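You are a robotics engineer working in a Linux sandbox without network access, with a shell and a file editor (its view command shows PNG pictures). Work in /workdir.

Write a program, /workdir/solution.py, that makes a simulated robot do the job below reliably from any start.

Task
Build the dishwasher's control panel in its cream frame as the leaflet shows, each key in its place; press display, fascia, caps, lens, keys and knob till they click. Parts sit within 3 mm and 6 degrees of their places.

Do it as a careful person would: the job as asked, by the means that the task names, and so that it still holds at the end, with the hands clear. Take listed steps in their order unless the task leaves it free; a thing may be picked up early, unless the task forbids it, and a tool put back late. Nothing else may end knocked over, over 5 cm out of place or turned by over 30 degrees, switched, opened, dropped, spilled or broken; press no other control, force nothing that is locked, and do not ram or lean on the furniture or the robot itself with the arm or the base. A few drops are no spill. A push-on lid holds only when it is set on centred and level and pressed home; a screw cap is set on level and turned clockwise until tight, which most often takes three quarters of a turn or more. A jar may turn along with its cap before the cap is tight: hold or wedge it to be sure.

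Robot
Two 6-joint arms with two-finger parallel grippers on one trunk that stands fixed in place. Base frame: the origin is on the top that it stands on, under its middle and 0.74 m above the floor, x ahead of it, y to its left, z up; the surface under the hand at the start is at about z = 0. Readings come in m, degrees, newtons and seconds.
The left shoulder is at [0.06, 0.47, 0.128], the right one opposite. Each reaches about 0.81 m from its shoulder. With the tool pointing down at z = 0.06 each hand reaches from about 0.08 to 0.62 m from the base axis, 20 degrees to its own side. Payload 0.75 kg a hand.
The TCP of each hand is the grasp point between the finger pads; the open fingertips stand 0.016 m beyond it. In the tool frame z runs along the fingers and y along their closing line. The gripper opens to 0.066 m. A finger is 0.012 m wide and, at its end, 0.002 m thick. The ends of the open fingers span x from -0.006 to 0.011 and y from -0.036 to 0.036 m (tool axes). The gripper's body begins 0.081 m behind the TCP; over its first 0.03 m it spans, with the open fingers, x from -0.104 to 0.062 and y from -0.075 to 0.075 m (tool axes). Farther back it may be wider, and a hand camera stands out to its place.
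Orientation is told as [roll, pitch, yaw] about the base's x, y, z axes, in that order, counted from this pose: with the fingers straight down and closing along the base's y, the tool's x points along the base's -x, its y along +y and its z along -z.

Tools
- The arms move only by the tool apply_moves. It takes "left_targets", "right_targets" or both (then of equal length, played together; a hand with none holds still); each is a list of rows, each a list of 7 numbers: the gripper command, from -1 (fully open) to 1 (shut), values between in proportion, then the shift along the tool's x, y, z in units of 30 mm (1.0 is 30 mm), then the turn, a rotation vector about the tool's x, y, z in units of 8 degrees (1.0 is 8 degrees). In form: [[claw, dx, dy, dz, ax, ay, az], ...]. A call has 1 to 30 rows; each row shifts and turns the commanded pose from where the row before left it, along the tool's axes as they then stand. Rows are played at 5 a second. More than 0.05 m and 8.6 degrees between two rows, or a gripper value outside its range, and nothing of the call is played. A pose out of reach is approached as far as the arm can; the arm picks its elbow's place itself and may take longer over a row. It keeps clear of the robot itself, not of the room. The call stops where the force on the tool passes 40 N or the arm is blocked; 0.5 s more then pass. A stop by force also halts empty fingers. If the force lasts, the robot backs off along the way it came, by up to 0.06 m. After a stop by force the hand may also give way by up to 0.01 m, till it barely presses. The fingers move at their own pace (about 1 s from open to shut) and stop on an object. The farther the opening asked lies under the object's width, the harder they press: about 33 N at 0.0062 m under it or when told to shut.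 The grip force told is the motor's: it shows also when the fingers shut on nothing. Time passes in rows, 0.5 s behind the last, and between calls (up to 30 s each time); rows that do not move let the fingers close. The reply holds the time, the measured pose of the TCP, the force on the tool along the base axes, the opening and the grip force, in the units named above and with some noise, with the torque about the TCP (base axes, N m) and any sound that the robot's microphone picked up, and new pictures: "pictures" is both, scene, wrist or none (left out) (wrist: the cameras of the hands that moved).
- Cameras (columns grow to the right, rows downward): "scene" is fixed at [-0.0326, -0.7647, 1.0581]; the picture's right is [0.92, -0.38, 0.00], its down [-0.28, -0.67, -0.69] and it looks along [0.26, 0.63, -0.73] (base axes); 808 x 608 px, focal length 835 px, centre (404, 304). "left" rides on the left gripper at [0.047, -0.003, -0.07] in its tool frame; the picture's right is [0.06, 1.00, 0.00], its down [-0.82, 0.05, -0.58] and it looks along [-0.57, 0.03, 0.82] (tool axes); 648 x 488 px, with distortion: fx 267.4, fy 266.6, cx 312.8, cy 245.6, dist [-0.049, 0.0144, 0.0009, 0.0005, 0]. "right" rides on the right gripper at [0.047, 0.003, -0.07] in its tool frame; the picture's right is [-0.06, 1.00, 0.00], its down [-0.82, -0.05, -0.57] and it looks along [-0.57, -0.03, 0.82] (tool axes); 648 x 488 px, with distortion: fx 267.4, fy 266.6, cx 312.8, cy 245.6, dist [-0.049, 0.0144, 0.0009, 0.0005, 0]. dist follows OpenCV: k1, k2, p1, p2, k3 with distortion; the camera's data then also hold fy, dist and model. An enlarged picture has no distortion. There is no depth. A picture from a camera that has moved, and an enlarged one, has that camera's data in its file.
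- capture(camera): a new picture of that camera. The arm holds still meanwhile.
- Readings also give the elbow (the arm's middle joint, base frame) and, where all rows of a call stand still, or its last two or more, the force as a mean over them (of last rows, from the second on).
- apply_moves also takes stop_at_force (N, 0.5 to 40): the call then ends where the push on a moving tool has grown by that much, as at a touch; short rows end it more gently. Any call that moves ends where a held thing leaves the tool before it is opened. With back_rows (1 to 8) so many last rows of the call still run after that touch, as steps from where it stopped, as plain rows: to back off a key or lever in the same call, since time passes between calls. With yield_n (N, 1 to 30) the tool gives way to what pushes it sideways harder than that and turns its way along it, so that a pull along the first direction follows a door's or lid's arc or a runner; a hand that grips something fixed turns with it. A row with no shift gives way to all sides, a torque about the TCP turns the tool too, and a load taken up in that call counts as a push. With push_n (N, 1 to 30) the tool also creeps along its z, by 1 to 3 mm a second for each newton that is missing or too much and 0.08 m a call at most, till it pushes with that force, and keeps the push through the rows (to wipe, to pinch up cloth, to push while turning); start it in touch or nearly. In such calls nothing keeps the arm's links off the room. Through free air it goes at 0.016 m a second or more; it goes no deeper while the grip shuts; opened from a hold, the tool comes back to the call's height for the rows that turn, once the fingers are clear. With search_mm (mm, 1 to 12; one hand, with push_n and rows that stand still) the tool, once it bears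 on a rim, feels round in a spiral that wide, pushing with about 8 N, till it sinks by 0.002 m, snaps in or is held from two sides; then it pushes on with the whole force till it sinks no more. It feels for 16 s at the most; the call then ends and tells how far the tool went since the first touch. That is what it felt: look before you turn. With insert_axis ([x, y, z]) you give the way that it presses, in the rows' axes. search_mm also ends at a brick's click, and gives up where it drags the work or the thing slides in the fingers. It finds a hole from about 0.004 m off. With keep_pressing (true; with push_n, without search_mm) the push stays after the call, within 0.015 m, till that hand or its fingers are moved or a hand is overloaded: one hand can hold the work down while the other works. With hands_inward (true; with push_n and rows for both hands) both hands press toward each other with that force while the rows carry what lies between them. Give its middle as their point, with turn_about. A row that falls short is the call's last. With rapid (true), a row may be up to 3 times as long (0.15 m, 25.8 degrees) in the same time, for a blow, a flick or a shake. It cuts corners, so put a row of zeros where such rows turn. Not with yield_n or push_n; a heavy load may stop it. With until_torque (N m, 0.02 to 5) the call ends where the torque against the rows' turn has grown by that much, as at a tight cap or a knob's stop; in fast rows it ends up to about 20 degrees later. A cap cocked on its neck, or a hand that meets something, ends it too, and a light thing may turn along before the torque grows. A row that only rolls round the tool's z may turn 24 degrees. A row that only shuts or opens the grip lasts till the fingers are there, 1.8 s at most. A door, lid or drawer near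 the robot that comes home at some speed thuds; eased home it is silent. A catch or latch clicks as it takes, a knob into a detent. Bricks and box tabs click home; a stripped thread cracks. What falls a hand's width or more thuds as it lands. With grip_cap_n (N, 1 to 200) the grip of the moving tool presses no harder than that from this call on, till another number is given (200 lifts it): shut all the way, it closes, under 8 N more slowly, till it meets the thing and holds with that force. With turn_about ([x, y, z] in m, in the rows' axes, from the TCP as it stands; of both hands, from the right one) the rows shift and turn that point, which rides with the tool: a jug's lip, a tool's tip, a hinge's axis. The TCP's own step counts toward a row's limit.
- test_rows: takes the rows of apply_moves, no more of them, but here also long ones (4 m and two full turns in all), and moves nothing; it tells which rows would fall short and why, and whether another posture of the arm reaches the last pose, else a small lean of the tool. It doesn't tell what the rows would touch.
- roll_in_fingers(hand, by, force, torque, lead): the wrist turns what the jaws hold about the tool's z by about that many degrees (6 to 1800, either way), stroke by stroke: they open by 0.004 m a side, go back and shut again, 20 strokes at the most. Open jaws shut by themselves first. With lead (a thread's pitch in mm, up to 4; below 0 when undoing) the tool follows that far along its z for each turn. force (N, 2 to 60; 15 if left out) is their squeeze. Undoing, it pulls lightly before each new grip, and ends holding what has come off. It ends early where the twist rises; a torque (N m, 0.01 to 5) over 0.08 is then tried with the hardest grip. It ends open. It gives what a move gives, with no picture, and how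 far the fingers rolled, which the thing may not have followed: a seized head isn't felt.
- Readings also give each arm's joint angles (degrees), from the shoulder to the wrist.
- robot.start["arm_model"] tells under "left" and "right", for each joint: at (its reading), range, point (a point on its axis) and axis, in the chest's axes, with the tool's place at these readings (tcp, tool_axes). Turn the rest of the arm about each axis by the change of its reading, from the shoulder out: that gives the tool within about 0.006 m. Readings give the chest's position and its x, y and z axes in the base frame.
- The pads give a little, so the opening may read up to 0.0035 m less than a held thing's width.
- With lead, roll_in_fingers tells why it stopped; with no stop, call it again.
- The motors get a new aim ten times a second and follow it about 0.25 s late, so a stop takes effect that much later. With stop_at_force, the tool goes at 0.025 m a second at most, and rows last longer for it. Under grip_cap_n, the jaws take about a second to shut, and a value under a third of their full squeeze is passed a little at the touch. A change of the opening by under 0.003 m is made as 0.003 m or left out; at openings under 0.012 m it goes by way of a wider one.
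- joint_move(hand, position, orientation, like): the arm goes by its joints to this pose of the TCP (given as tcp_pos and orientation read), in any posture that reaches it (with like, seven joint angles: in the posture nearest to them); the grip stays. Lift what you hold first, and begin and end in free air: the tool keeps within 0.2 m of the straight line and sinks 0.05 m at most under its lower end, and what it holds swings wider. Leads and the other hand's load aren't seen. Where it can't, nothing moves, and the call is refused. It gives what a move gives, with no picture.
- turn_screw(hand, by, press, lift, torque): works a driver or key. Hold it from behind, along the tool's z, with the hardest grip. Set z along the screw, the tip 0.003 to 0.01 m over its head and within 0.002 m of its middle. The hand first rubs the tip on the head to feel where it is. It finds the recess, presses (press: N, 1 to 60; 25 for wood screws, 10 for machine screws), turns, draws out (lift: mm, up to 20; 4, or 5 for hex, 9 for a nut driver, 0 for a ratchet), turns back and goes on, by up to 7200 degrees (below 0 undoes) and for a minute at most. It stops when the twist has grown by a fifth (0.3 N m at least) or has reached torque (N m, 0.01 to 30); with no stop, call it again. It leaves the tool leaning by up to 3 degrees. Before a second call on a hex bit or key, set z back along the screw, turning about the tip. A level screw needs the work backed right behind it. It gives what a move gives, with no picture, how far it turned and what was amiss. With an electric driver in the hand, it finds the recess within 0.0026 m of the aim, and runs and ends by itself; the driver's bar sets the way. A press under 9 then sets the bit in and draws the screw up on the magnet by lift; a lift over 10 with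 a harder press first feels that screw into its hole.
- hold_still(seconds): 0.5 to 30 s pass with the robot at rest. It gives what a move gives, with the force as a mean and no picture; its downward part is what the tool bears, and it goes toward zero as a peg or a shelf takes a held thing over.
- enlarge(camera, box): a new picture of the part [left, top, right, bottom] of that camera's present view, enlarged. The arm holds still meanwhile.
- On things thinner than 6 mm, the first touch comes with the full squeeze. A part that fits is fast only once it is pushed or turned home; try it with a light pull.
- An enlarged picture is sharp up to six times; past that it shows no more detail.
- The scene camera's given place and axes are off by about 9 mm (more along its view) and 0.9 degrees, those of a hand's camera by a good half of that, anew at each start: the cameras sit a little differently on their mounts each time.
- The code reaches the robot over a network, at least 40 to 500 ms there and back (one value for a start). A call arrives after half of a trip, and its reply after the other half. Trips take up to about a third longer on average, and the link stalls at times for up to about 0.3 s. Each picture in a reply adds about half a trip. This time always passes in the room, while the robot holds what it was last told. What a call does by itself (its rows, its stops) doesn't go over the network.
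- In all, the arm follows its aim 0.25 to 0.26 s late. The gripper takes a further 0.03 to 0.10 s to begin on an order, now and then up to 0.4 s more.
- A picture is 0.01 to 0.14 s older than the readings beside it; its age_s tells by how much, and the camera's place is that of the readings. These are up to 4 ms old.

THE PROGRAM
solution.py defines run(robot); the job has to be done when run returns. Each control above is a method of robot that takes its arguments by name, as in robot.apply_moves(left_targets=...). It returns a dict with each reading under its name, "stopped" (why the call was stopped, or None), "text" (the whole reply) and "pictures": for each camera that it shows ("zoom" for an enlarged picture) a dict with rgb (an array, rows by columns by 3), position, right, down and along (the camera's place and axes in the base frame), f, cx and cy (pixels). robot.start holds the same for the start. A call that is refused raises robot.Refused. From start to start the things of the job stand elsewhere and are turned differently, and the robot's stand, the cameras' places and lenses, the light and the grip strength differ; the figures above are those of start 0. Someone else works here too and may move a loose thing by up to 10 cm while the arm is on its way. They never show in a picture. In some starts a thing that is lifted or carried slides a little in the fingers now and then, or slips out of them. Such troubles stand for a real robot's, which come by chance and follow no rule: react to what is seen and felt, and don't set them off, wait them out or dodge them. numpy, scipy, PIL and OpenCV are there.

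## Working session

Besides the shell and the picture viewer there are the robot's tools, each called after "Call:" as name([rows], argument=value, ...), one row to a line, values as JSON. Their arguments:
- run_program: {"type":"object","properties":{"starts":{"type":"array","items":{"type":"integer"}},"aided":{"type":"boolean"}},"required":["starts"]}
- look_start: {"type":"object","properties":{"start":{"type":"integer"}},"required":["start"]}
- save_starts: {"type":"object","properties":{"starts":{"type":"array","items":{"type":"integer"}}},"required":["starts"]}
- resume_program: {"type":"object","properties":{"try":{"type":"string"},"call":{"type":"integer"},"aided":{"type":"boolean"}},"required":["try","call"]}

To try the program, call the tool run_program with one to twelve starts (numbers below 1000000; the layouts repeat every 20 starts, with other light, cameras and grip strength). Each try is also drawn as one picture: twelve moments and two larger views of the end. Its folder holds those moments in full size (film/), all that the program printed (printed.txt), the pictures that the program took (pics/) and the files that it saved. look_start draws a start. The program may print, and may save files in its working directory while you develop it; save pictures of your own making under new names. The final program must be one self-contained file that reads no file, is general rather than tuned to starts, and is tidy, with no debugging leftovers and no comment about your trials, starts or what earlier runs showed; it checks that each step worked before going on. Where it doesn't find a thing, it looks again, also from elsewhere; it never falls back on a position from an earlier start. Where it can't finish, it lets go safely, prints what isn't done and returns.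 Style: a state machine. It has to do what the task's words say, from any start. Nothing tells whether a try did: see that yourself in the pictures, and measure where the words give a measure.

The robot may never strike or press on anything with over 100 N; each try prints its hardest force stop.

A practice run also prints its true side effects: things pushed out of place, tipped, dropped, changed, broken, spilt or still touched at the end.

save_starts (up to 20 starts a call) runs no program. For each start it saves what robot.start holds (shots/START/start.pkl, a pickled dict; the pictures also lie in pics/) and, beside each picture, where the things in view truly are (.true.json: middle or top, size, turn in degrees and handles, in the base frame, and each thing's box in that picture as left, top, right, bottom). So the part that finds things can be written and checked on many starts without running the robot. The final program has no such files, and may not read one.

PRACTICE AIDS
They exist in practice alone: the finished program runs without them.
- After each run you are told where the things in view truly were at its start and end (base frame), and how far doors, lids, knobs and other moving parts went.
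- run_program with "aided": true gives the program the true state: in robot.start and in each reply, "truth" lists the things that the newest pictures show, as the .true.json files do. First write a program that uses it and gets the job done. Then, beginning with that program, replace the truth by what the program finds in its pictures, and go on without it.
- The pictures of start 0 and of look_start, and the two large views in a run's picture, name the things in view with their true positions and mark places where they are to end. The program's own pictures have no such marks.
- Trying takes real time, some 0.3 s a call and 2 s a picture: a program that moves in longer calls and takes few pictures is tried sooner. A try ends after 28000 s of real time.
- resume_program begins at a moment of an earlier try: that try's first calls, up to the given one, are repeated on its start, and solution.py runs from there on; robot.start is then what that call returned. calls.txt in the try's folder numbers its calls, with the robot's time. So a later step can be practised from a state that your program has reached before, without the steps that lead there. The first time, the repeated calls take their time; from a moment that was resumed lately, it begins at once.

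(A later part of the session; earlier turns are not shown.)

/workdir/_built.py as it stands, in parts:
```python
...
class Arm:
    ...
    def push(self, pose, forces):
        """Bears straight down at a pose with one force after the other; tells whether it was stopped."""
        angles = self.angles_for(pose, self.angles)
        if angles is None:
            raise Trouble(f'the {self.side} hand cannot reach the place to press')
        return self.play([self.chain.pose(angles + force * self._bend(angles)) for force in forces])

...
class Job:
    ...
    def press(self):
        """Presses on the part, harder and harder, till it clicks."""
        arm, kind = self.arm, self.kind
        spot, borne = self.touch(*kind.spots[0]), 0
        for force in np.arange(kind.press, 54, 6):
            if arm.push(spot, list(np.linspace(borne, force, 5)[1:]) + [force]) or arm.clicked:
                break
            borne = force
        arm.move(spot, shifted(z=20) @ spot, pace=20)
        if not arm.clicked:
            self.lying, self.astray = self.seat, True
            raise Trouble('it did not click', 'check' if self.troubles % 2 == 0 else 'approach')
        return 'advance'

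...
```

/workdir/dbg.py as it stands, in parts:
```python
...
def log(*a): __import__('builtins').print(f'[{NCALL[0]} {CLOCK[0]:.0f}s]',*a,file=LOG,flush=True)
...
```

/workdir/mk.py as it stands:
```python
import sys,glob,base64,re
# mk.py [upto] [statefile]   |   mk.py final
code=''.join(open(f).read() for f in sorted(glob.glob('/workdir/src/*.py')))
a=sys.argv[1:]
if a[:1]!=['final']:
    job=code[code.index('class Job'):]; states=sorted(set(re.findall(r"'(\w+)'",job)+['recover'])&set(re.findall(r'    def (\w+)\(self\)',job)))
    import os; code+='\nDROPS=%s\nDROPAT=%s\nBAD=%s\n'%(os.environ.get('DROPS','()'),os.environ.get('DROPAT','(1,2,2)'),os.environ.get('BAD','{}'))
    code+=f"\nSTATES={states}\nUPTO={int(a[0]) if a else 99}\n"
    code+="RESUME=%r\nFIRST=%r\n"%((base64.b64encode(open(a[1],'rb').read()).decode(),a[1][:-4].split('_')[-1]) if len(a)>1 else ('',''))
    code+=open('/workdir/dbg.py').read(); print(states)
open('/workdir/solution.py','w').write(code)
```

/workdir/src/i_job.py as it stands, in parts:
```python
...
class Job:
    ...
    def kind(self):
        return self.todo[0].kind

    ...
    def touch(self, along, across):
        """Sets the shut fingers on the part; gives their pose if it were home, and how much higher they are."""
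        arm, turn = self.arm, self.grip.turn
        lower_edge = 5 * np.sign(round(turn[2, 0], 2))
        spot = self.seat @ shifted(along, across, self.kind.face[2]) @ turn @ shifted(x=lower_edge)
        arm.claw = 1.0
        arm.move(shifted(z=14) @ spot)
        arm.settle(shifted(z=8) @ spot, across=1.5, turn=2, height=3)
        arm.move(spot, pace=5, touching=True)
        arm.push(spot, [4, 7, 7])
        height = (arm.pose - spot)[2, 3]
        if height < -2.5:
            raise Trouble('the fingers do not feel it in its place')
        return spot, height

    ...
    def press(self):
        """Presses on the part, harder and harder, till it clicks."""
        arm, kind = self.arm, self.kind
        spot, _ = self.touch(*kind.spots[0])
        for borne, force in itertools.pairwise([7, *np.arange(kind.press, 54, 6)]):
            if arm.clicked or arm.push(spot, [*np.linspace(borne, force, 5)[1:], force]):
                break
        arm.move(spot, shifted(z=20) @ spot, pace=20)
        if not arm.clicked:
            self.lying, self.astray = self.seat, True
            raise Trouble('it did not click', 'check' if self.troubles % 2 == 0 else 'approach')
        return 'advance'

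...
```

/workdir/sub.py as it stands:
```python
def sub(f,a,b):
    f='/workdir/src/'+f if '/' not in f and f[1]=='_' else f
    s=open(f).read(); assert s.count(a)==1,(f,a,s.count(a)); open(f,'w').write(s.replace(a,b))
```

Call:
run_program(starts=[6,11,14,15], aided=true)

```text
start 6: the program ran to its end; ended at 268 s after 145 calls; force stops 0; side effects: none; picture: runs/019_start6/film.png
truly, at the start (base frame, m): circuit board middle [0.408, 0.255, 0.05], turned -90.0 degrees; light guide middle [0.323, 0.38, 0.028], turned -90.0 degrees; dial ring middle [0.485, -0.165, 0.025], turned -90.0 degrees; display module middle [0.323, 0.27, 0.028], turned -90.0 degrees; panel fascia middle [0.408, -0.185, 0.032], turned -90.0 degrees; end cap middle [0.408, 0.43, 0.031], turned -90.0 degrees; end cap middle [0.408, -0.36, 0.031], turned -90.0 degrees; display lens middle [0.481, 0.335, 0.027], turned -90.0 degrees; power key middle [0.323, -0.32, 0.029], turned -90.0 degrees; option key middle [0.323, -0.17, 0.029], turned -90.0 degrees; option key middle [0.323, -0.27, 0.029], turned -90.0 degrees; option key middle [0.323, -0.37, 0.029], turned -90.0 degrees; start key middle [0.323, -0.22, 0.029], turned -90.0 degrees; programme knob middle [0.485, -0.255, 0.031], turned -90.0 degrees; panel frame middle [0.278, 0.035, 0.033], turned -90.0 degrees; panel kit board middle [0.363, 0.035, 0.016], turned -90.0 degrees
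truly, at the end (base frame, m): circuit board middle [0.278, 0.034, 0.05], turned -90.0 degrees; light guide middle [0.292, 0.109, 0.037], turned -90.0 degrees; dial ring middle [0.485, -0.165, 0.025], turned -90.0 degrees; display module middle [0.28, 0.016, 0.037], turned -90.0 degrees; panel fascia middle [0.408, -0.185, 0.032], turned -90.0 degrees; end cap middle [0.408, 0.43, 0.031], turned -90.0 degrees; end cap middle [0.408, -0.36, 0.031], turned -90.0 degrees; display lens middle [0.481, 0.335, 0.027], turned -90.0 degrees; power key middle [0.323, -0.32, 0.029], turned -90.0 degrees; option key middle [0.323, -0.17, 0.029], turned -90.0 degrees; option key middle [0.323, -0.27, 0.029], turned -90.0 degrees; option key middle [0.323, -0.37, 0.029], turned -90.0 degrees; start key middle [0.323, -0.22, 0.029], turned -90.0 degrees; programme knob middle [0.485, -0.255, 0.031], turned -90.0 degrees
Not done: fascia, left end cap, right end cap, lens, On/Off key, Half

start 11: the program ran to its end; ended at 243 s after 140 calls; force stops 0; side effects: none; picture: runs/019_start11/film.png
truly, at the start (base frame, m): circuit board middle [0.408, 0.205, 0.05], turned -90.0 degrees; light guide middle [0.323, 0.33, 0.028], turned -90.0 degrees; dial ring middle [0.485, -0.215, 0.025], turned -90.0 degrees; display module middle [0.323, 0.22, 0.028], turned -90.0 degrees; panel fascia middle [0.408, -0.235, 0.032], turned -90.0 degrees; end cap middle [0.408, 0.38, 0.031], turned -90.0 degrees; end cap middle [0.408, -0.41, 0.031], turned -90.0 degrees; power key middle [0.323, -0.37, 0.029], turned -90.0 degrees; option key middle [0.323, -0.22, 0.029], turned -90.0 degrees; option key middle [0.323, -0.32, 0.029], turned -90.0 degrees;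 option key middle [0.323, -0.42, 0.029], turned -90.0 degrees; start key middle [0.323, -0.27, 0.029], turned -90.0 degrees; programme knob middle [0.485, -0.305, 0.031], turned -90.0 degrees; panel frame middle [0.278, -0.015, 0.033], turned -90.0 degrees; panel kit board middle [0.363, -0.015, 0.016], turned -90.0 degrees; panel leaflet middle [0.648, 0.009, 0.133], turned -91.0 degrees
truly, at the end (base frame, m): circuit board middle [0.277, -0.014, 0.05], turned -90.0 degrees; light guide middle [0.29, 0.061, 0.037], turned -89.0 degrees; dial ring middle [0.485, -0.215, 0.025], turned -90.0 degrees; display module middle [0.28, -0.032, 0.037], turned -90.0 degrees; panel fascia middle [0.408, -0.235, 0.032], turned -90.0 degrees; end cap middle [0.408, 0.38, 0.031], turned -90.0 degrees; end cap middle [0.408, -0.41, 0.031], turned -90.0 degrees; display lens middle [0.481, 0.285, 0.027], turned -90.0 degrees; power key middle [0.323, -0.37, 0.029], turned -90.0 degrees; option key middle [0.323, -0.22, 0.029], turned -90.0 degrees; option key middle [0.323, -0.32, 0.029], turned -90.0 degrees; option key middle [0.323, -0.42, 0.029], turned -90.0 degrees; start key middle [0.323, -0.27, 0.029], turned -90.0 degrees; programme knob middle [0.485, -0.305, 0.031], turned -90.0 degrees
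Not done: fascia, left end cap, right end cap, lens, On/Off key, Half

start 14: the program ran to its end; ended at 275 s after 149 calls; force stops 0; side effects: none; picture: runs/019_start14/film.png
truly, at the start (base frame, m): circuit board middle [0.408, 0.255, 0.05], turned -90.0 degrees; light guide middle [0.323, 0.38, 0.028], turned -90.0 degrees; dial ring middle [0.485, -0.165, 0.025], turned -90.0 degrees; display module middle [0.323, 0.27, 0.028], turned -90.0 degrees; panel fascia middle [0.408, -0.185, 0.032], turned -90.0 degrees; end cap middle [0.408, 0.43, 0.031], turned -90.0 degrees; end cap middle [0.408, -0.36, 0.031], turned -90.0 degrees; display lens middle [0.481, 0.335, 0.027], turned -90.0 degrees; power key middle [0.323, -0.32, 0.029], turned -90.0 degrees; option key middle [0.323, -0.17, 0.029], turned -90.0 degrees; option key middle [0.323, -0.27, 0.029], turned -90.0 degrees; option key middle [0.323, -0.37, 0.029], turned -90.0 degrees; start key middle [0.323, -0.22, 0.029], turned -90.0 degrees; programme knob middle [0.485, -0.255, 0.031], turned -90.0 degrees; panel frame middle [0.278, 0.035, 0.033], turned -90.0 degrees; panel kit board middle [0.363, 0.035, 0.016], turned -90.0 degrees
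truly, at the end (base frame, m): circuit board middle [0.277, 0.036, 0.05], turned -90.0 degrees; light guide middle [0.29, 0.112, 0.037], turned -90.0 degrees; dial ring middle [0.485, -0.165, 0.025], turned -90.0 degrees; display module middle [0.279, 0.018, 0.037], turned -90.0 degrees; panel fascia middle [0.408, -0.185, 0.032], turned -90.0 degrees; end cap middle [0.408, 0.43, 0.031], turned -90.0 degrees; end cap middle [0.408, -0.36, 0.031], turned -90.0 degrees; display lens middle [0.481, 0.335, 0.027], turned -90.0 degrees; power key middle [0.323, -0.32, 0.029], turned -90.0 degrees; option key middle [0.323, -0.17, 0.029], turned -90.0 degrees; option key middle [0.323, -0.27, 0.029], turned -90.0 degrees; option key middle [0.323, -0.37, 0.029], turned -90.0 degrees; start key middle [0.323, -0.22, 0.029], turned -90.0 degrees; programme knob middle [0.485, -0.255, 0.031], turned -90.0 degrees
Not done: fascia, left end cap, right end cap, lens, On/Off key, Half

start 15: the program ran to its end; ended at 321 s after 173 calls; force stops 0; side effects: none; picture: runs/019_start15/film.png
truly, at the start (base frame, m): circuit board middle [0.408, 0.205, 0.05], turned -90.0 degrees; light guide middle [0.323, 0.33, 0.028], turned -90.0 degrees; dial ring middle [0.485, -0.215, 0.025], turned -90.0 degrees; display module middle [0.323, 0.22, 0.028], turned -90.0 degrees; panel fascia middle [0.408, -0.235, 0.032], turned -90.0 degrees; end cap middle [0.408, 0.38, 0.031], turned -90.0 degrees; end cap middle [0.408, -0.41, 0.031], turned -90.0 degrees; display lens middle [0.481, 0.285, 0.027], turned -90.0 degrees; power key middle [0.323, -0.37, 0.029], turned -90.0 degrees; option key middle [0.323, -0.22, 0.029], turned -90.0 degrees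; option key middle [0.323, -0.32, 0.029], turned -90.0 degrees; option key middle [0.323, -0.42, 0.029], turned -90.0 degrees; start key middle [0.323, -0.27, 0.029], turned -90.0 degrees; programme knob middle [0.485, -0.305, 0.031], turned -90.0 degrees; panel frame middle [0.278, -0.015, 0.033], turned -90.0 degrees; panel kit board middle [0.363, -0.015, 0.016], turned -90.0 degrees
truly, at the end (base frame, m): circuit board middle [0.277, -0.016, 0.05], turned -90.0 degrees; light guide middle [0.29, 0.06, 0.037], turned -90.0 degrees; dial ring middle [0.485, -0.215, 0.025], turned -90.0 degrees; display module middle [0.279, -0.034, 0.037], turned -90.0 degrees; panel fascia middle [0.408, -0.235, 0.032], turned -90.0 degrees; end cap middle [0.408, 0.38, 0.031], turned -90.0 degrees; end cap middle [0.408, -0.41, 0.031], turned -90.0 degrees; display lens middle [0.481, 0.285, 0.027], turned -90.0 degrees; power key middle [0.323, -0.37, 0.029], turned -90.0 degrees; option key middle [0.323, -0.22, 0.029], turned -90.0 degrees; option key middle [0.323, -0.32, 0.029], turned -90.0 degrees; option key middle [0.323, -0.42, 0.029], turned -90.0 degrees; start key middle [0.323, -0.27, 0.029], turned -90.0 degrees; programme knob middle [0.485, -0.305, 0.031], turned -90.0 degrees
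Not done: fascia, left end cap, right end cap, lens, On/Off key, Half
```

```bash
cd /workdir && python3 sm.py 019 | cut -c1-300; for s in 6 15; do grep -E "DROP|TRUE|FELT|CHECK|fit part" runs/019_start$s/log.txt | grep -A9 DROP | cut -c1-130; done
```

```text
== 019_start11
   circuit b @44 DROP in(1.3,1.3,6.1) f0.6 f1.0
   light gui @73 m0.8/1.2 DROP in(-1.5,-1.0,1.7) f0.5 f0.6
   display   @102 m0.3/1.0 in(-0.5,0.4,5.6) RUB2.7 f1.8 snap(16N z0.7)
   fascia    @138 <<140:ry key, Delay key, Start key, dial ring, knob>> end 243s
== 019_start14
   circuit b @44 DROP in(-1.3,-1.4,6.2) f0.4 f2.0
   light gui @75 m0.5/-0.0 DROP in(-1.6,-1.3,3.5) f0.1 f0.0
   display   @108 m0.2/0.1 in(0.7,0.2,3.4) RUB1.5 f1.5 snap(19N z0.1)
   fascia    @147 <<149:ry key, Delay key, Start key, dial ring, knob>> end 274s
== 019_start15
   circuit b @44 DROP in(-0.6,-1.0,5.1) f2.1 f0.8
   light gui @76 m0.5/0.5 DROP in(6.5,-0.7,4.2) f1.4 f3.7 f4.1 f0.6 f0.6 f0.7
   display   @137 m0.1/0.3 in(0.2,-0.1,2.5) f1.7 snap(30N z0.4)
   fascia    @171 <<173:ry key, Delay key, Start key, dial ring, knob>> end 321s
== 019_start6
   circuit b @44 DROP in(-1.0,-0.5,4.6) f0.6 f0.6
   light gui @77 m1.0/0.9 DROP in(1.6,-0.5,1.8) f0.5 f0.8
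   display   @107 m-0.0/0.9 in(0.4,0.2,2.3) f1.5 snap(16N z-0.0)
   fascia    @143 <<145:ry key, Delay key, Start key, dial ring, knob>> end 268s
[60 124s]    DROP bad insert [-2.49 -0.15]
[64 130s] CHECK circuit board left
[66 131s]    TRUE 0.0 -1.0 foot 0.0 top 40.0 yaw -0.0 tilt 0
[66 131s]    fit part p66 n=610 share=0.99 moved [-0.44 -0.56  0.28  0.03  0.14  0.05] strain 0.9
[71 140s]    FELT 0.6
[76 148s]    FELT 0.6
[79 165s]    fit part p79 n=114 share=1.00 moved [-0.93  0.38  1.02 -0.    0.02  0.06] strain 0.8
[79 165s]    fit part p79 n=114 share=1.00 moved [-0.96 -0.45  1.01  0.    0.02  1.83] strain 1.0
[79 165s]    fit part p79 n=114 share=1.00 moved [-0.89 -0.39  1.02  0.    0.02 -1.71] strain 0.9
[85 176s]    TRUE 1.0 51.0 foot 26.5 top 38.5 yaw -0.0 tilt 1
--
[91 184s]    DROP bad insert [ 2.5  -0.05]
[95 190s] CHECK light guide left
[97 191s]    TRUE 1.0 -1.0 foot 0.5 top 11.5 yaw -0.0 tilt 0
[97 191s]    fit part p97 n=118 share=1.00 moved [ 0.11 -0.56  1.02  0.11 -0.02 -0.11] strain 0.8
[101 198s]    FELT 0.5
[106 206s]    FELT 0.8
[109 215s]    fit part p109 n=173 share=0.87 moved [ 0.37  0.17 -0.04  0.   -0.22 -0.24] strain 0.6
[109 215s]    fit part p109 n=173 share=0.86 moved [ 0.32 -0.62 -0.04  0.   -0.22  2.79] strain 1.1
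[109 215s]    fit part p109 n=173 share=0.87 moved [ 0.42 -0.65 -0.04  0.01 -0.22 -3.27] strain 1.2
[115 226s]    TRUE -2.0 62.0 foot 25.5 top 37.5 yaw -0.0 tilt 1
[59 118s]    DROP bad insert [ 0.75 -2.36]
[63 124s] CHECK circuit board left
[65 126s]    TRUE 0.0 0.0 foot 0.0 top 40.0 yaw -0.0 tilt 0
[65 126s]    fit part p65 n=651 share=1.00 moved [-0.55 -0.55  0.34  0.01  0.14  0.06] strain 1.0
[69 133s]    FELT 2.1
[75 143s]    FELT 0.8
[78 160s]    fit part p78 n=95 share=1.00 moved [ 0.03 -0.    0.5  -0.   -0.02 -0.71] strain 0.4
[78 160s]    fit part p78 n=95 share=1.00 moved [ 0.    0.02  0.49 -0.   -0.03  1.05] strain 0.5
[78 160s]    fit part p78 n=95 share=1.00 moved [ 0.05 -1.62  0.5   0.   -0.02 -2.48] strain 1.0
[85 172s]    TRUE -2.0 53.0 foot 23.5 top 36.5 yaw -0.0 tilt 1
--
[97 190s]    DROP bad insert [ 6.51 -1.54]
[101 196s] CHECK light guide left
[103 197s]    TRUE 6.0 -1.0 foot 0.5 top 15.5 yaw -0.0 tilt 3
[103 197s]    fit part p103 n=142 share=0.99 moved [-0.19 -0.55 -0.43  0.03  0.03  0.12] strain 0.8
[108 205s]    FELT 1.4
[113 214s]    FELT 3.7
[119 228s]    FELT 4.1
[125 242s]    FELT 0.6
[130 250s]    FELT 0.6
[136 260s]    FELT 0.7
```

```bash
cd /workdir && for s in 14 15; do awk '/CHECK circuit/{p=1} /FIND light/{p=0} p' runs/019_start$s/log.txt | cut -c1-170; done;  awk '/CHECK light/{p=1} /FIND display/{p=0} p' runs/019_start15/log.txt | grep -B1 -A1 -E "FELT|play 2[0-9]"| cut -c1-170
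```

```text
[61 119s] CHECK circuit board left
[63 121s]    TRUE 0.0 0.0 foot 0.0 top 40.0 yaw -0.0 tilt 0
[63 121s]    fit built p63 n=456 share=0.97 moved [-0.49 -0.25  0.19 -0.04  0.   -0.08] strain 1.2
[63 121s]    fit part p63 n=625 share=0.99 moved [-0.41 -0.09  0.51  0.06  0.19  0.07] strain 0.6
[63 121s] FEEL circuit board left
[64 123s]    play 6  [-101.88   -8.14   12.53    0.15   -0.48    0.12] F [ 1.9 -3.5  0.3] open 0
[65 125s]    play 4  [-104.43   -9.45   10.07    0.04    0.02   -0.08] F [ 0.5  0.2 -0.8] open 0
[66 127s]    play 6  [-102.65   -8.43    0.54   -0.07    0.11   -0.1 ] F [ 1.  -0.6  1.7] open 0
[67 128s]    play 3  [-102.32   -8.3     0.44    0.04    0.01   -0.1 ] F [ 1.1 -1.4  6.4] open 0
[67 128s]    FELT 0.4
[68 130s]    play 5  [-103.43   -9.08   15.7    -0.15    0.32   -0.06] F [ 0.3 -1.7 -1.2] open 0
[69 132s]    play 7  [18.42  2.13 14.88 -0.02  0.19  0.01] F [ 1.  -1.7 -0.2] open 0
[70 133s]    play 4  [19.64  2.25  8.94  0.07 -0.21 -0.1 ] F [ 1.7 -3.3 -0.2] open 0
[71 135s]    play 4  [16.19  0.97  4.39 -0.13  0.28  0.09] F [-0.6 -1.2 -2.1] open 0
[72 136s]    play 4  [16.56  1.62  7.3  -0.03  0.39 -0.  ] F [-1.1  3.1 -1.5] open 0
[73 138s]    play 5  [20.47  2.75  5.41  0.17 -0.61 -0.02] F [ 0.7  0.1 -0.3] open 0
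[74 139s]    play 3  [18.07  1.6   2.03 -0.03 -0.31 -0.13] F [-1.7  2.5  0.8] open 0
[74 139s]    FELT 2.0
[75 141s]    play 5  [19.97  2.52 17.04 -0.02 -0.31  0.11] F [ 2.5 -6.4 -0.9] open 0
[75 141s] ADVANCE circuit board left
[63 124s] CHECK circuit board left
[65 126s]    TRUE 0.0 0.0 foot 0.0 top 40.0 yaw -0.0 tilt 0
[65 126s]    fit built p65 n=466 share=0.98 moved [-0.13 -0.51  0.21 -0.05 -0.13  0.05] strain 1.4
[65 126s]    fit part p65 n=651 share=1.00 moved [-0.55 -0.55  0.34  0.01  0.14  0.06] strain 1.0
[65 126s] FEEL circuit board left
[66 128s]    play 6  [-103.61   -9.4    17.41    0.29   -0.53   -0.05] F [-1.9  2.4 -2.2] open 0
[67 130s]    play 4  [-103.33   -9.28    6.32   -0.12    0.16   -0.02] F [ 0.2 -0.9 -0.8] open 0
[68 131s]    play 5  [-100.75   -7.89    2.86    0.21   -0.53   -0.1 ] F [-0.7  0.  -1. ] open 0
[69 133s]    play 3  [-101.24   -8.12    2.07    0.02   -0.53   -0.09] F [ 0.2 -0.6  2. ] open 0
[69 133s]    FELT 2.1
[70 134s]    play 5  [-103.28   -8.23   19.3     0.19   -0.34   -0.17] F [-0.5  0.6 -1.2] open 0
[71 136s]    play 7  [20.21  4.76 14.89  0.12  0.07  0.1 ] F [-2.   3.5 -0.5] open 0
[72 138s]    play 4  [17.36  2.08  1.56 -0.19  0.46  0.07] F [ 4.2 -9.3  0.7] open 0
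[73 140s]    play 4  [18.7   2.44  9.41  0.03 -0.03  0.05] F [ 3.5 -7.3  0.4] open 0
[74 141s]    play 5  [16.03  0.81  0.7  -0.16  0.06 -0.09] F [ 4.5 -9.8  1.8] open 0
[75 143s]    play 3  [15.93  0.73  0.8  -0.06  0.06 -0.09] F [-1.   2.1  2. ] open 0
[75 143s]    FELT 0.8
[76 144s]    play 5  [15.55 -0.42 13.98 -0.38  0.55 -0.27] F [ 1.9 -3.9 -1.3] open 0
[76 144s] ADVANCE circuit board left
[108 205s]    play 3  [-23.48   1.46   1.46   0.2   -0.68   0.1 ] F [ 2.9 -4.2  8.9] open 0
[108 205s]    FELT 1.4
[109 207s]    play 5  [-25.68   0.23  18.29   0.18  -0.6    0.03] F [-1.5  1.7 -1.7] open 0
--
[113 214s]    play 3  [28.96  2.44  3.69  0.31 -0.68  0.12] F [ 1.  -1.9 10.7] open 0
[113 214s]    FELT 3.7
[114 220s]    play 26  [28.01  1.91  3.73  0.09 -0.09  0.11] F [ 3.5 -3.9  6.4] open 0
[115 221s]    play 5  [26.61 -0.55 16.22 -0.14  0.2  -0.04] F [-1.5  3.2 -2.8] open 0
--
[119 228s]    play 3  [-25.31   1.32   4.16   0.2   -0.58   0.19] F [ 2.5 -3.1 11.8] open 0
[119 228s]    FELT 4.1
[120 234s]    play 26  [-27.96  -1.77   0.33  -0.33   0.6   -0.1 ] F [ 1.  -1.5  6.6] open 0
[121 235s]    play 5  [-27.43   0.22  16.13  -0.04  -0.     0.13] F [ 1.9 -2.5 -0.7] open 0
--
[125 242s]    play 3  [27.92 -0.1   0.64 -0.01 -0.29  0.13] F [ 2.9 -5.7  9.2] open 0
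[125 242s]    FELT 0.6
[126 244s]    play 5  [26.74  0.12 17.33  0.06  0.1   0.05] F [-2.6  3.4 -2.3] open 0
--
[130 250s]    play 3  [-27.12  -0.2    0.61   0.1   -0.28  -0.09] F [-0.7  1.7  6.9] open 0
[130 250s]    FELT 0.6
[131 252s]    play 5  [-27.51  -0.81  15.43  -0.13  -0.    -0.06] F [ 0.2  0.6 -1.4] open 0
--
[136 260s]    play 3  [27.37  0.64  0.73  0.09 -0.19  0.13] F [ 2.3 -4.5 10.2] open 0
[136 260s]    FELT 0.7
[137 261s]    play 5  [26.06  0.37 14.22 -0.14  0.3   0.06] F [ 3.2 -3.8 -0.9] open 0
```

```bash
cd /workdir && python3 - <<'E'
from sub import sub
sub('i_job.py','''        arm.push(spot, [4, 7, 7])
        height = (arm.pose - spot)[2, 3]
        if height < -2.5:
''','''        for force in 8, 12, 16, 20:
            arm.push(spot, [force - 2, force, force])
            height = (arm.pose - spot)[2, 3]
            if arm.force[2] > 5.5 or -0.5 < height < 1.2:
                break
        if height < -2.5:
''')
sub('i_job.py','''        for borne, force in itertools.pairwise([7, *np.arange(kind.press, 54, 6)]):
            if arm.clicked or arm.push(spot, [*np.linspace(borne, force, 5)[1:], force]):
                break
''','''        for force in np.arange(kind.press, 54, 6):
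            if arm.clicked or arm.push(spot, force - np.array([6, 4, 2, 0, 0])):
                break
''')
E
DROPS="(0,1,2,3)" DROPAT="(1,2,2)" python3 mk.py 4 && python3 mock.py 0 0
```

```text
['advance', 'align', 'approach', 'bring', 'check', 'feel', 'find', 'finish', 'grasp', 'insert', 'look_near', 'press', 'recover', 'search', 'set_down', 'survey']
circuit board: dropped on purpose
light guide: dropped on purpose
display: dropped on purpose
fascia: dropped on purpose
Not done: left end cap, right end cap, lens, On/Off key, Half key, Dry
layout 0 clock 296 calls 189
```

Call:
run_program(starts=[16,17,18,19], aided=true)

```text
start 16: the program ran to its end; ended at 646 s after 241 calls; force stops 0; side effects: none; picture: runs/020_start16/film.png
truly, at the start (base frame, m): circuit board middle [0.408, 0.255, 0.05], turned -90.0 degrees; light guide middle [0.323, 0.38, 0.028], turned -90.0 degrees; dial ring middle [0.485, -0.165, 0.025], turned -90.0 degrees; display module middle [0.323, 0.27, 0.028], turned -90.0 degrees; panel fascia middle [0.408, -0.185, 0.032], turned -90.0 degrees; end cap middle [0.408, 0.43, 0.031], turned -90.0 degrees; end cap middle [0.408, -0.36, 0.031], turned -90.0 degrees; power key middle [0.323, -0.32, 0.029], turned -90.0 degrees; option key middle [0.323, -0.17, 0.029], turned -90.0 degrees; option key middle [0.323, -0.27, 0.029], turned -90.0 degrees; option key middle [0.323, -0.37, 0.029], turned -90.0 degrees; start key middle [0.323, -0.22, 0.029], turned -90.0 degrees; programme knob middle [0.485, -0.255, 0.031], turned -90.0 degrees; panel frame middle [0.278, 0.035, 0.033], turned -90.0 degrees; panel kit board middle [0.363, 0.035, 0.016], turned -90.0 degrees; panel leaflet middle [0.636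, 0.058, 0.133], turned -90.0 degrees
truly, at the end (base frame, m): circuit board middle [0.277, 0.034, 0.05], turned -90.0 degrees; light guide middle [0.291, 0.116, 0.039], turned -90.0 degrees; dial ring middle [0.485, -0.165, 0.025], turned -90.0 degrees; display module middle [0.323, 0.27, 0.028], turned -90.0 degrees; panel fascia middle [0.392, -0.129, 0.032], turned -90.0 degrees; end cap middle [0.408, 0.43, 0.031], turned -90.0 degrees; end cap middle [0.408, -0.36, 0.031], turned -90.0 degrees; display lens middle [0.481, 0.335, 0.027], turned -90.0 degrees; power key middle [0.323, -0.32, 0.029], turned -90.0 degrees; option key middle [0.323, -0.17, 0.029], turned -90.0 degrees; option key middle [0.323, -0.27, 0.029], turned -90.0 degrees; option key middle [0.323, -0.37, 0.029], turned -90.0 degrees; start key middle [0.323, -0.22, 0.029], turned -90.0 degrees; programme knob middle [0.485, -0.255, 0.031], turned -90.0 degrees
circuit board: stopped in row 11 (left hand): the held thing left the 
circuit board: dropped on purpose
circuit board: stopped in row 9 (left hand): the held thing left the t
light guide: dropped on purpose
light guide: it is not down in its place
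light guide: the part is not where it was seen
light guide: the part is not where it was seen
light guide: the part is not where it was seen
light guide: the part is not where it was seen
light guide: the part is not where it was seen
light guide: the part is not in sight
light guide: the part is not in sight
Not done: light guide, display, fascia, left end cap, right end cap, l

start 17: the program ran to its end; ended at 541 s after 177 calls; force stops 0; side effects: none; picture: runs/020_start17/film.png
truly, at the start (base frame, m): circuit board middle [0.408, 0.255, 0.05], turned -90.0 degrees; light guide middle [0.323, 0.38, 0.028], turned -90.0 degrees; dial ring middle [0.485, -0.165, 0.025], turned -90.0 degrees; display module middle [0.323, 0.27, 0.028], turned -90.0 degrees; panel fascia middle [0.408, -0.185, 0.032], turned -90.0 degrees; end cap middle [0.408, 0.43, 0.031], turned -90.0 degrees; end cap middle [0.408, -0.36, 0.031], turned -90.0 degrees; power key middle [0.323, -0.32, 0.029], turned -90.0 degrees; option key middle [0.323, -0.17, 0.029], turned -90.0 degrees; option key middle [0.323, -0.27, 0.029], turned -90.0 degrees; option key middle [0.323, -0.37, 0.029], turned -90.0 degrees; start key middle [0.323, -0.22, 0.029], turned -90.0 degrees; programme knob middle [0.485, -0.255, 0.031], turned -90.0 degrees; panel frame middle [0.278, 0.035, 0.033], turned -90.0 degrees; panel kit board middle [0.363, 0.035, 0.016], turned -90.0 degrees; panel leaflet middle [0.638, 0.035, 0.133], turned -90.0 degrees
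truly, at the end (base frame, m): circuit board middle [0.37, 0.189, 0.057], turned -154.0 degrees; light guide middle [0.341, 0.113, 0.028], turned -90.0 degrees; dial ring middle [0.485, -0.165, 0.025], turned -90.0 degrees; display module middle [0.323, 0.27, 0.028], turned -90.0 degrees; panel fascia middle [0.408, -0.185, 0.032], turned -90.0 degrees; end cap middle [0.408, 0.43, 0.031], turned -90.0 degrees; end cap middle [0.408, -0.36, 0.031], turned -90.0 degrees; display lens middle [0.481, 0.335, 0.027], turned -90.0 degrees; power key middle [0.323, -0.32, 0.029], turned -90.0 degrees; option key middle [0.323, -0.17, 0.029], turned -90.0 degrees; option key middle [0.323, -0.27, 0.029], turned -90.0 degrees; option key middle [0.323, -0.37, 0.029], turned -90.0 degrees; start key middle [0.323, -0.22, 0.029], turned -90.0 degrees
circuit board: dropped on purpose
circuit board: it does not sit in its place
light guide: dropped on purpose
light guide: the fingers do not feel it in its place
light guide: the part is not where it was seen
light guide: the part is not where it was seen
light guide: the part is not where it was seen
light guide: the part is not where it was seen
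light guide: the part is not where it was seen
light guide: the part is not where it was seen
light guide: the part is not where it was seen
Not done: light guide, display, fascia, left end cap, right end cap, l

start 18: the program ran to its end; ended at 512 s after 194 calls; force stops 0; side effects: none; picture: runs/020_start18/film.png
truly, at the start (base frame, m): circuit board middle [0.408, 0.255, 0.05], turned -90.0 degrees; light guide middle [0.323, 0.38, 0.028], turned -90.0 degrees; dial ring middle [0.485, -0.165, 0.025], turned -90.0 degrees; display module middle [0.323, 0.27, 0.028], turned -90.0 degrees; panel fascia middle [0.408, -0.185, 0.032], turned -90.0 degrees; end cap middle [0.408, 0.43, 0.031], turned -90.0 degrees; end cap middle [0.408, -0.36, 0.031], turned -90.0 degrees; display lens middle [0.481, 0.335, 0.027], turned -90.0 degrees; power key middle [0.323, -0.32, 0.029], turned -90.0 degrees; option key middle [0.323, -0.17, 0.029], turned -90.0 degrees; option key middle [0.323, -0.27, 0.029], turned -90.0 degrees; option key middle [0.323, -0.37, 0.029], turned -90.0 degrees; start key middle [0.323, -0.22, 0.029], turned -90.0 degrees; programme knob middle [0.485, -0.255, 0.031], turned -90.0 degrees; panel frame middle [0.278, 0.035, 0.033], turned -90.0 degrees; panel kit board middle [0.363, 0.035, 0.016], turned -90.0 degrees
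truly, at the end (base frame, m): circuit board middle [0.362, 0.019, 0.042], turned -92.0 degrees; light guide middle [0.319, 0.112, 0.028], turned -89.0 degrees; dial ring middle [0.485, -0.165, 0.025], turned -90.0 degrees; display module middle [0.323, 0.27, 0.028], turned -90.0 degrees; panel fascia middle [0.418, -0.125, 0.032], turned -90.0 degrees; end cap middle [0.408, 0.43, 0.031], turned -90.0 degrees; end cap middle [0.408, -0.36, 0.031], turned -90.0 degrees; display lens middle [0.481, 0.335, 0.027], turned -90.0 degrees; power key middle [0.323, -0.32, 0.029], turned -90.0 degrees; option key middle [0.323, -0.17, 0.029], turned -90.0 degrees; option key middle [0.323, -0.27, 0.029], turned -90.0 degrees; option key middle [0.323, -0.37, 0.029], turned -90.0 degrees; start key middle [0.323, -0.22, 0.029], turned -90.0 degrees; programme knob middle [0.485, -0.255, 0.031], turned -90.0 degrees
circuit board: dropped on purpose
circuit board: it does not sit in its place
light guide: dropped on purpose
light guide: the fingers do not feel it in its place
light guide: the part is not where it was seen
light guide: the part is not where it was seen
light guide: the part is not where it was seen
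light guide: the part is not in sight
light guide: the part is not where it was seen
light guide: the fingers cannot get at the part
light guide: the fingers cannot get at the part
Not done: light guide, display, fascia, left end cap, right end cap, l

start 19: the program ran to its end; ended at 468 s after 230 calls; force stops 0; side effects: none; picture: runs/020_start19/film.png
truly, at the start (base frame, m): circuit board middle [0.408, 0.255, 0.05], turned -90.0 degrees; light guide middle [0.323, 0.38, 0.028], turned -90.0 degrees; dial ring middle [0.485, -0.165, 0.025], turned -90.0 degrees; display module middle [0.323, 0.27, 0.028], turned -90.0 degrees; panel fascia middle [0.408, -0.185, 0.032], turned -90.0 degrees; end cap middle [0.408, 0.43, 0.031], turned -90.0 degrees; end cap middle [0.408, -0.36, 0.031], turned -90.0 degrees; power key middle [0.323, -0.32, 0.029], turned -90.0 degrees; option key middle [0.323, -0.17, 0.029], turned -90.0 degrees; option key middle [0.323, -0.27, 0.029], turned -90.0 degrees; option key middle [0.323, -0.37, 0.029], turned -90.0 degrees; start key middle [0.323, -0.22, 0.029], turned -90.0 degrees; programme knob middle [0.485, -0.255, 0.031], turned -90.0 degrees; panel frame middle [0.278, 0.035, 0.033], turned -90.0 degrees; panel kit board middle [0.363, 0.035, 0.016], turned -90.0 degrees; panel leaflet middle [0.638, 0.035, 0.133], turned -90.0 degrees
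truly, at the end (base frame, m): circuit board middle [0.278, 0.035, 0.05], turned -90.0 degrees; light guide middle [0.29, 0.11, 0.037], turned -90.0 degrees; dial ring middle [0.485, -0.165, 0.025], turned -90.0 degrees; display module middle [0.28, 0.017, 0.037], turned -90.0 degrees; panel fascia middle [0.278, 0.035, 0.049], turned -90.0 degrees; end cap middle [0.408, 0.43, 0.031], turned -90.0 degrees; end cap middle [0.408, -0.36, 0.031], turned -90.0 degrees; display lens middle [0.481, 0.335, 0.027], turned -90.0 degrees; power key middle [0.323, -0.32, 0.029], turned -90.0 degrees; option key middle [0.323, -0.17, 0.029], turned -90.0 degrees; option key middle [0.323, -0.27, 0.029], turned -90.0 degrees; option key middle [0.323, -0.37, 0.029], turned -90.0 degrees; start key middle [0.323, -0.22, 0.029], turned -90.0 degrees; programme knob middle [0.485, -0.255, 0.031], turned -90.0 degrees
circuit board: dropped on purpose
circuit board: stopped in row 8 (left hand): the held thing left the t
light guide: the part is not where it was seen
light guide: dropped on purpose
display: dropped on purpose
fascia: dropped on purpose
Not done: left end cap, right end cap, lens, On/Off key, Half key, Dry
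```

```bash
cd /workdir && cat > lg.sh <<'E'
#!/bin/bash
# lg.sh RUN_startS from to : compact log between call numbers
awk -v a=${2:-0} -v b=${3:-9999} '{n=substr($1,2)+0} n>=a&&n<=b' runs/$1/log.txt | grep -v " play " | awk '{k=$3" "$4" "$5} !($3=="fit"&&k==p){print} {p=k}' | cut -c1-${W:-150}
E
chmod +x lg.sh; ./lg.sh 020_start17 44 135
```

```text
[44 78s] FIND circuit board left
[44 78s] APPROACH circuit board left
[46 91s]    LOST [-220.  130.   28.] yaw 0 tilt 0
[46 91s]    fit part p46 n=704 share=0.98 moved [-0.25 -0.42  1.45  0.14 -0.08  0.22] strain 1.1
[46 91s]    colour 0.55 0.00
[46 91s] GRASP circuit board left
[50 98s] BRING circuit board left
[52 102s]    TRUE -1.0 62.0 foot 30.0 top 73.0 yaw -0.0 tilt 1
[52 102s]    fit part p52 n=619 share=0.96 moved [-0.17  0.06  0.05  0.13  0.02  0.04] strain 0.4
[52 102s]    fit built p52 n=317 share=0.99 moved [ 0.37  0.18 -0.24  0.32 -0.13  0.03] strain 0.7
[52 102s]    EST [-1.19 62.02 31.39 -0.3   0.73 -0.33] held [-0.57  0.06  0.07 -0.04 -0.01  0.04]
[52 102s]    DROP at row 5 of 8
[54 106s] PRINT circuit board: dropped on purpose
[54 106s] RECOVER circuit board left
[56 109s] CHECK circuit board left
[58 111s]    TRUE 0.0 3.0 foot 0.0 top 54.0 yaw -0.0 tilt 20
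[58 111s]    fit built p58 n=474 share=0.75 moved [-0.19 -0.   -0.17  0.03  0.12 -0.09] strain 0.9
[58 111s]    fit part p58 n=681 share=0.41 moved [-0.46 -1.33  6.88  1.51  0.88 -0.22] strain 3.3
[58 111s] PRINT circuit board: it does not sit in its place
[58 111s] LOOK_NEAR circuit board left
[60 113s]    LOST [ 0.  3. 35.] yaw 0 tilt 20
[64 118s]    fit built p63 n=816 share=0.68 moved [-0.44 -0.18 -0.04  0.07  0.06 -0.04] strain 1.0
[64 118s]    colour 0.76 0.00
[64 118s]    HUNT (array([ 0.08,  9.5 , 17.33]), 'yaw 0 tilt 21') 4s
[64 118s] APPROACH circuit board left
[66 127s]    fit part p66 n=700 share=0.99 moved [-0.13  0.26  0.05  0.24 -0.16  0.23] strain 0.2
[66 127s]    colour 0.42 0.00
[66 127s] GRASP circuit board left
[69 134s] BRING circuit board left
[71 136s]    TRUE 0.0 65.0 foot 30.0 top 71.0 yaw -0.0 tilt 1
[71 136s]    fit part p71 n=632 share=0.98 moved [ 0.08  0.05 -0.26 -0.39  0.04 -0.05] strain 0.4
[71 136s]    fit built p71 n=334 share=0.98 moved [ 0.36 -0.26  0.42 -0.06 -0.08 -0.03] strain 1.3
[71 136s]    EST [ 0.15 65.63 30.54 -0.6   0.05 -0.06] held [-0.97  0.05 -1.24 -0.27  0.13 -0.05]
[72 139s] ALIGN circuit board left
[73 139s]    TRUE -2.0 -1.0 foot 31.0 top 73.0 yaw -0.0 tilt 0
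[73 139s]    fit part p73 n=632 share=0.87 moved [ 0.03 -0.   -0.08 -0.11  0.01 -0.04] strain 0.4
[73 139s]    fit built p73 n=106 share=0.99 moved [-0.    0.14  0.16  0.   -0.03  0.1 ] strain 0.7
[73 139s]    EST [-1.71 -0.71 31.83 -0.11  0.47 -0.05] held [-0.94  0.05 -1.31 -0.38  0.14 -0.09]
[75 141s]    TRUE 1.0 0.0 foot 11.0 top 54.0 yaw -0.0 tilt 1
[75 141s]    fit part p75 n=632 share=0.98 moved [-0.    0.01  0.01  0.06 -0.02  0.02] strain 0.2
[75 141s]    fit built p75 n=366 share=0.99 moved [-0.03  0.13 -0.15 -0.01  0.11 -0.08] strain 0.8
[75 141s]    EST [ 0.76 -0.07 12.66  0.26 -0.35  0.04] held [-0.94  0.07 -1.3  -0.32  0.12 -0.07]
[77 144s] INSERT circuit board left
[80 149s] CHECK circuit board left
[82 150s]    TRUE 0.0 0.0 foot 0.0 top 40.0 yaw -0.0 tilt 0
[82 150s]    fit built p82 n=474 share=0.98 moved [-0.18  0.07 -0.32 -0.08  0.   -0.  ] strain 0.8
[82 150s]    fit part p82 n=695 share=0.96 moved [ 0.21  0.34  0.36  0.02  0.15 -0.03] strain 0.5
[82 150s] FEEL circuit board left
[86 156s]    FELT 1.2
[91 164s]    FELT 1.1
[92 166s] ADVANCE circuit board left
[92 166s] FIND light guide left
[92 166s] APPROACH light guide left
[94 184s]    LOST [-345.   45.    6.] yaw 0 tilt 0
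[94 184s]    fit part p94 n=71 share=1.00 moved [ 0.83 -0.31  0.17 -0.   -0.01  0.31] strain 0.3
[94 184s]    colour 1.00 0.00
[94 184s] GRASP light guide left
[96 188s]    MAT seen 0.2 felt 1.8 [-3.4  2.8 15.7]
[98 190s] BRING light guide left
[100 195s]    TRUE -2.0 52.0 foot 22.5 top 35.5 yaw -0.0 tilt 1
[100 195s]    fit part p100 n=82 share=1.00 moved [-0.72  0.06 -0.34 -0.02  0.17  0.03] strain 1.1
[100 195s]    fit built p100 n=432 share=0.98 moved [-0.29 -0.29  0.27 -0.07  0.01  0.01] strain 0.9
[100 195s]    EST [-1.88 52.04 24.43 -0.34  1.    0.03] held [-0.6   0.05 -0.75 -0.43  0.17  0.03]
[100 195s]    DROP at row 2 of 8
[102 197s] PRINT light guide: dropped on purpose
[102 197s] RECOVER light guide left
[104 200s] CHECK light guide left
[106 202s]    TRUE -3.0 50.0 foot -9.5 top 2.5 yaw -0.0 tilt 0
[106 202s]    fit built p106 n=1393 share=0.98 moved [-0.15  0.26  0.18  0.06  0.02  0.07] strain 0.7
[106 202s]    fit part p106 n=140 share=0.99 moved [-0.5  -0.16 -1.59  0.05  1.52  0.07] strain 1.3
[106 202s] FEEL light guide left
[113 212s] PRINT light guide: the fingers do not feel it in its place
[113 212s] RECOVER light guide left
[115 214s] LOOK_NEAR light guide left
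[117 216s]    LOST [-77.  64.   6.] yaw 0 tilt 0
[121 221s]    fit built p120 n=1278 share=0.47 moved [-0.46 -1.06 -0.22 -0.04  0.03 -0.02] strain 2.3
[121 221s]    HUNT None 15s
[121 221s] FIND light guide left
[121 221s] APPROACH light guide left
[123 257s]    fit part p123 n=77 share=0.51 moved [-0.3   1.81  0.04 -0.   -0.    2.09] strain 0.9
[123 257s]    colour 0.50 0.06
[123 257s] PRINT light guide: the part is not where it was seen
[123 257s] LOOK_NEAR light guide left
[129 263s]    fit built p128 n=1432 share=0.48 moved [ 0.49 -0.07 -0.57 -0.05 -0.03  0.02] strain 1.5
[129 263s]    HUNT None 15s
[129 263s] FIND light guide left
[129 263s] APPROACH light guide left
[132 301s]    fit part p132 n=160 share=0.49 moved [-0.23 -0.75  0.41  0.02  0.03  0.1 ] strain 0.4
[132 301s]    colour 0.00 0.00
[132 301s] PRINT light guide: the part is not where it was seen
[132 301s] LOOK_NEAR light guide right
```

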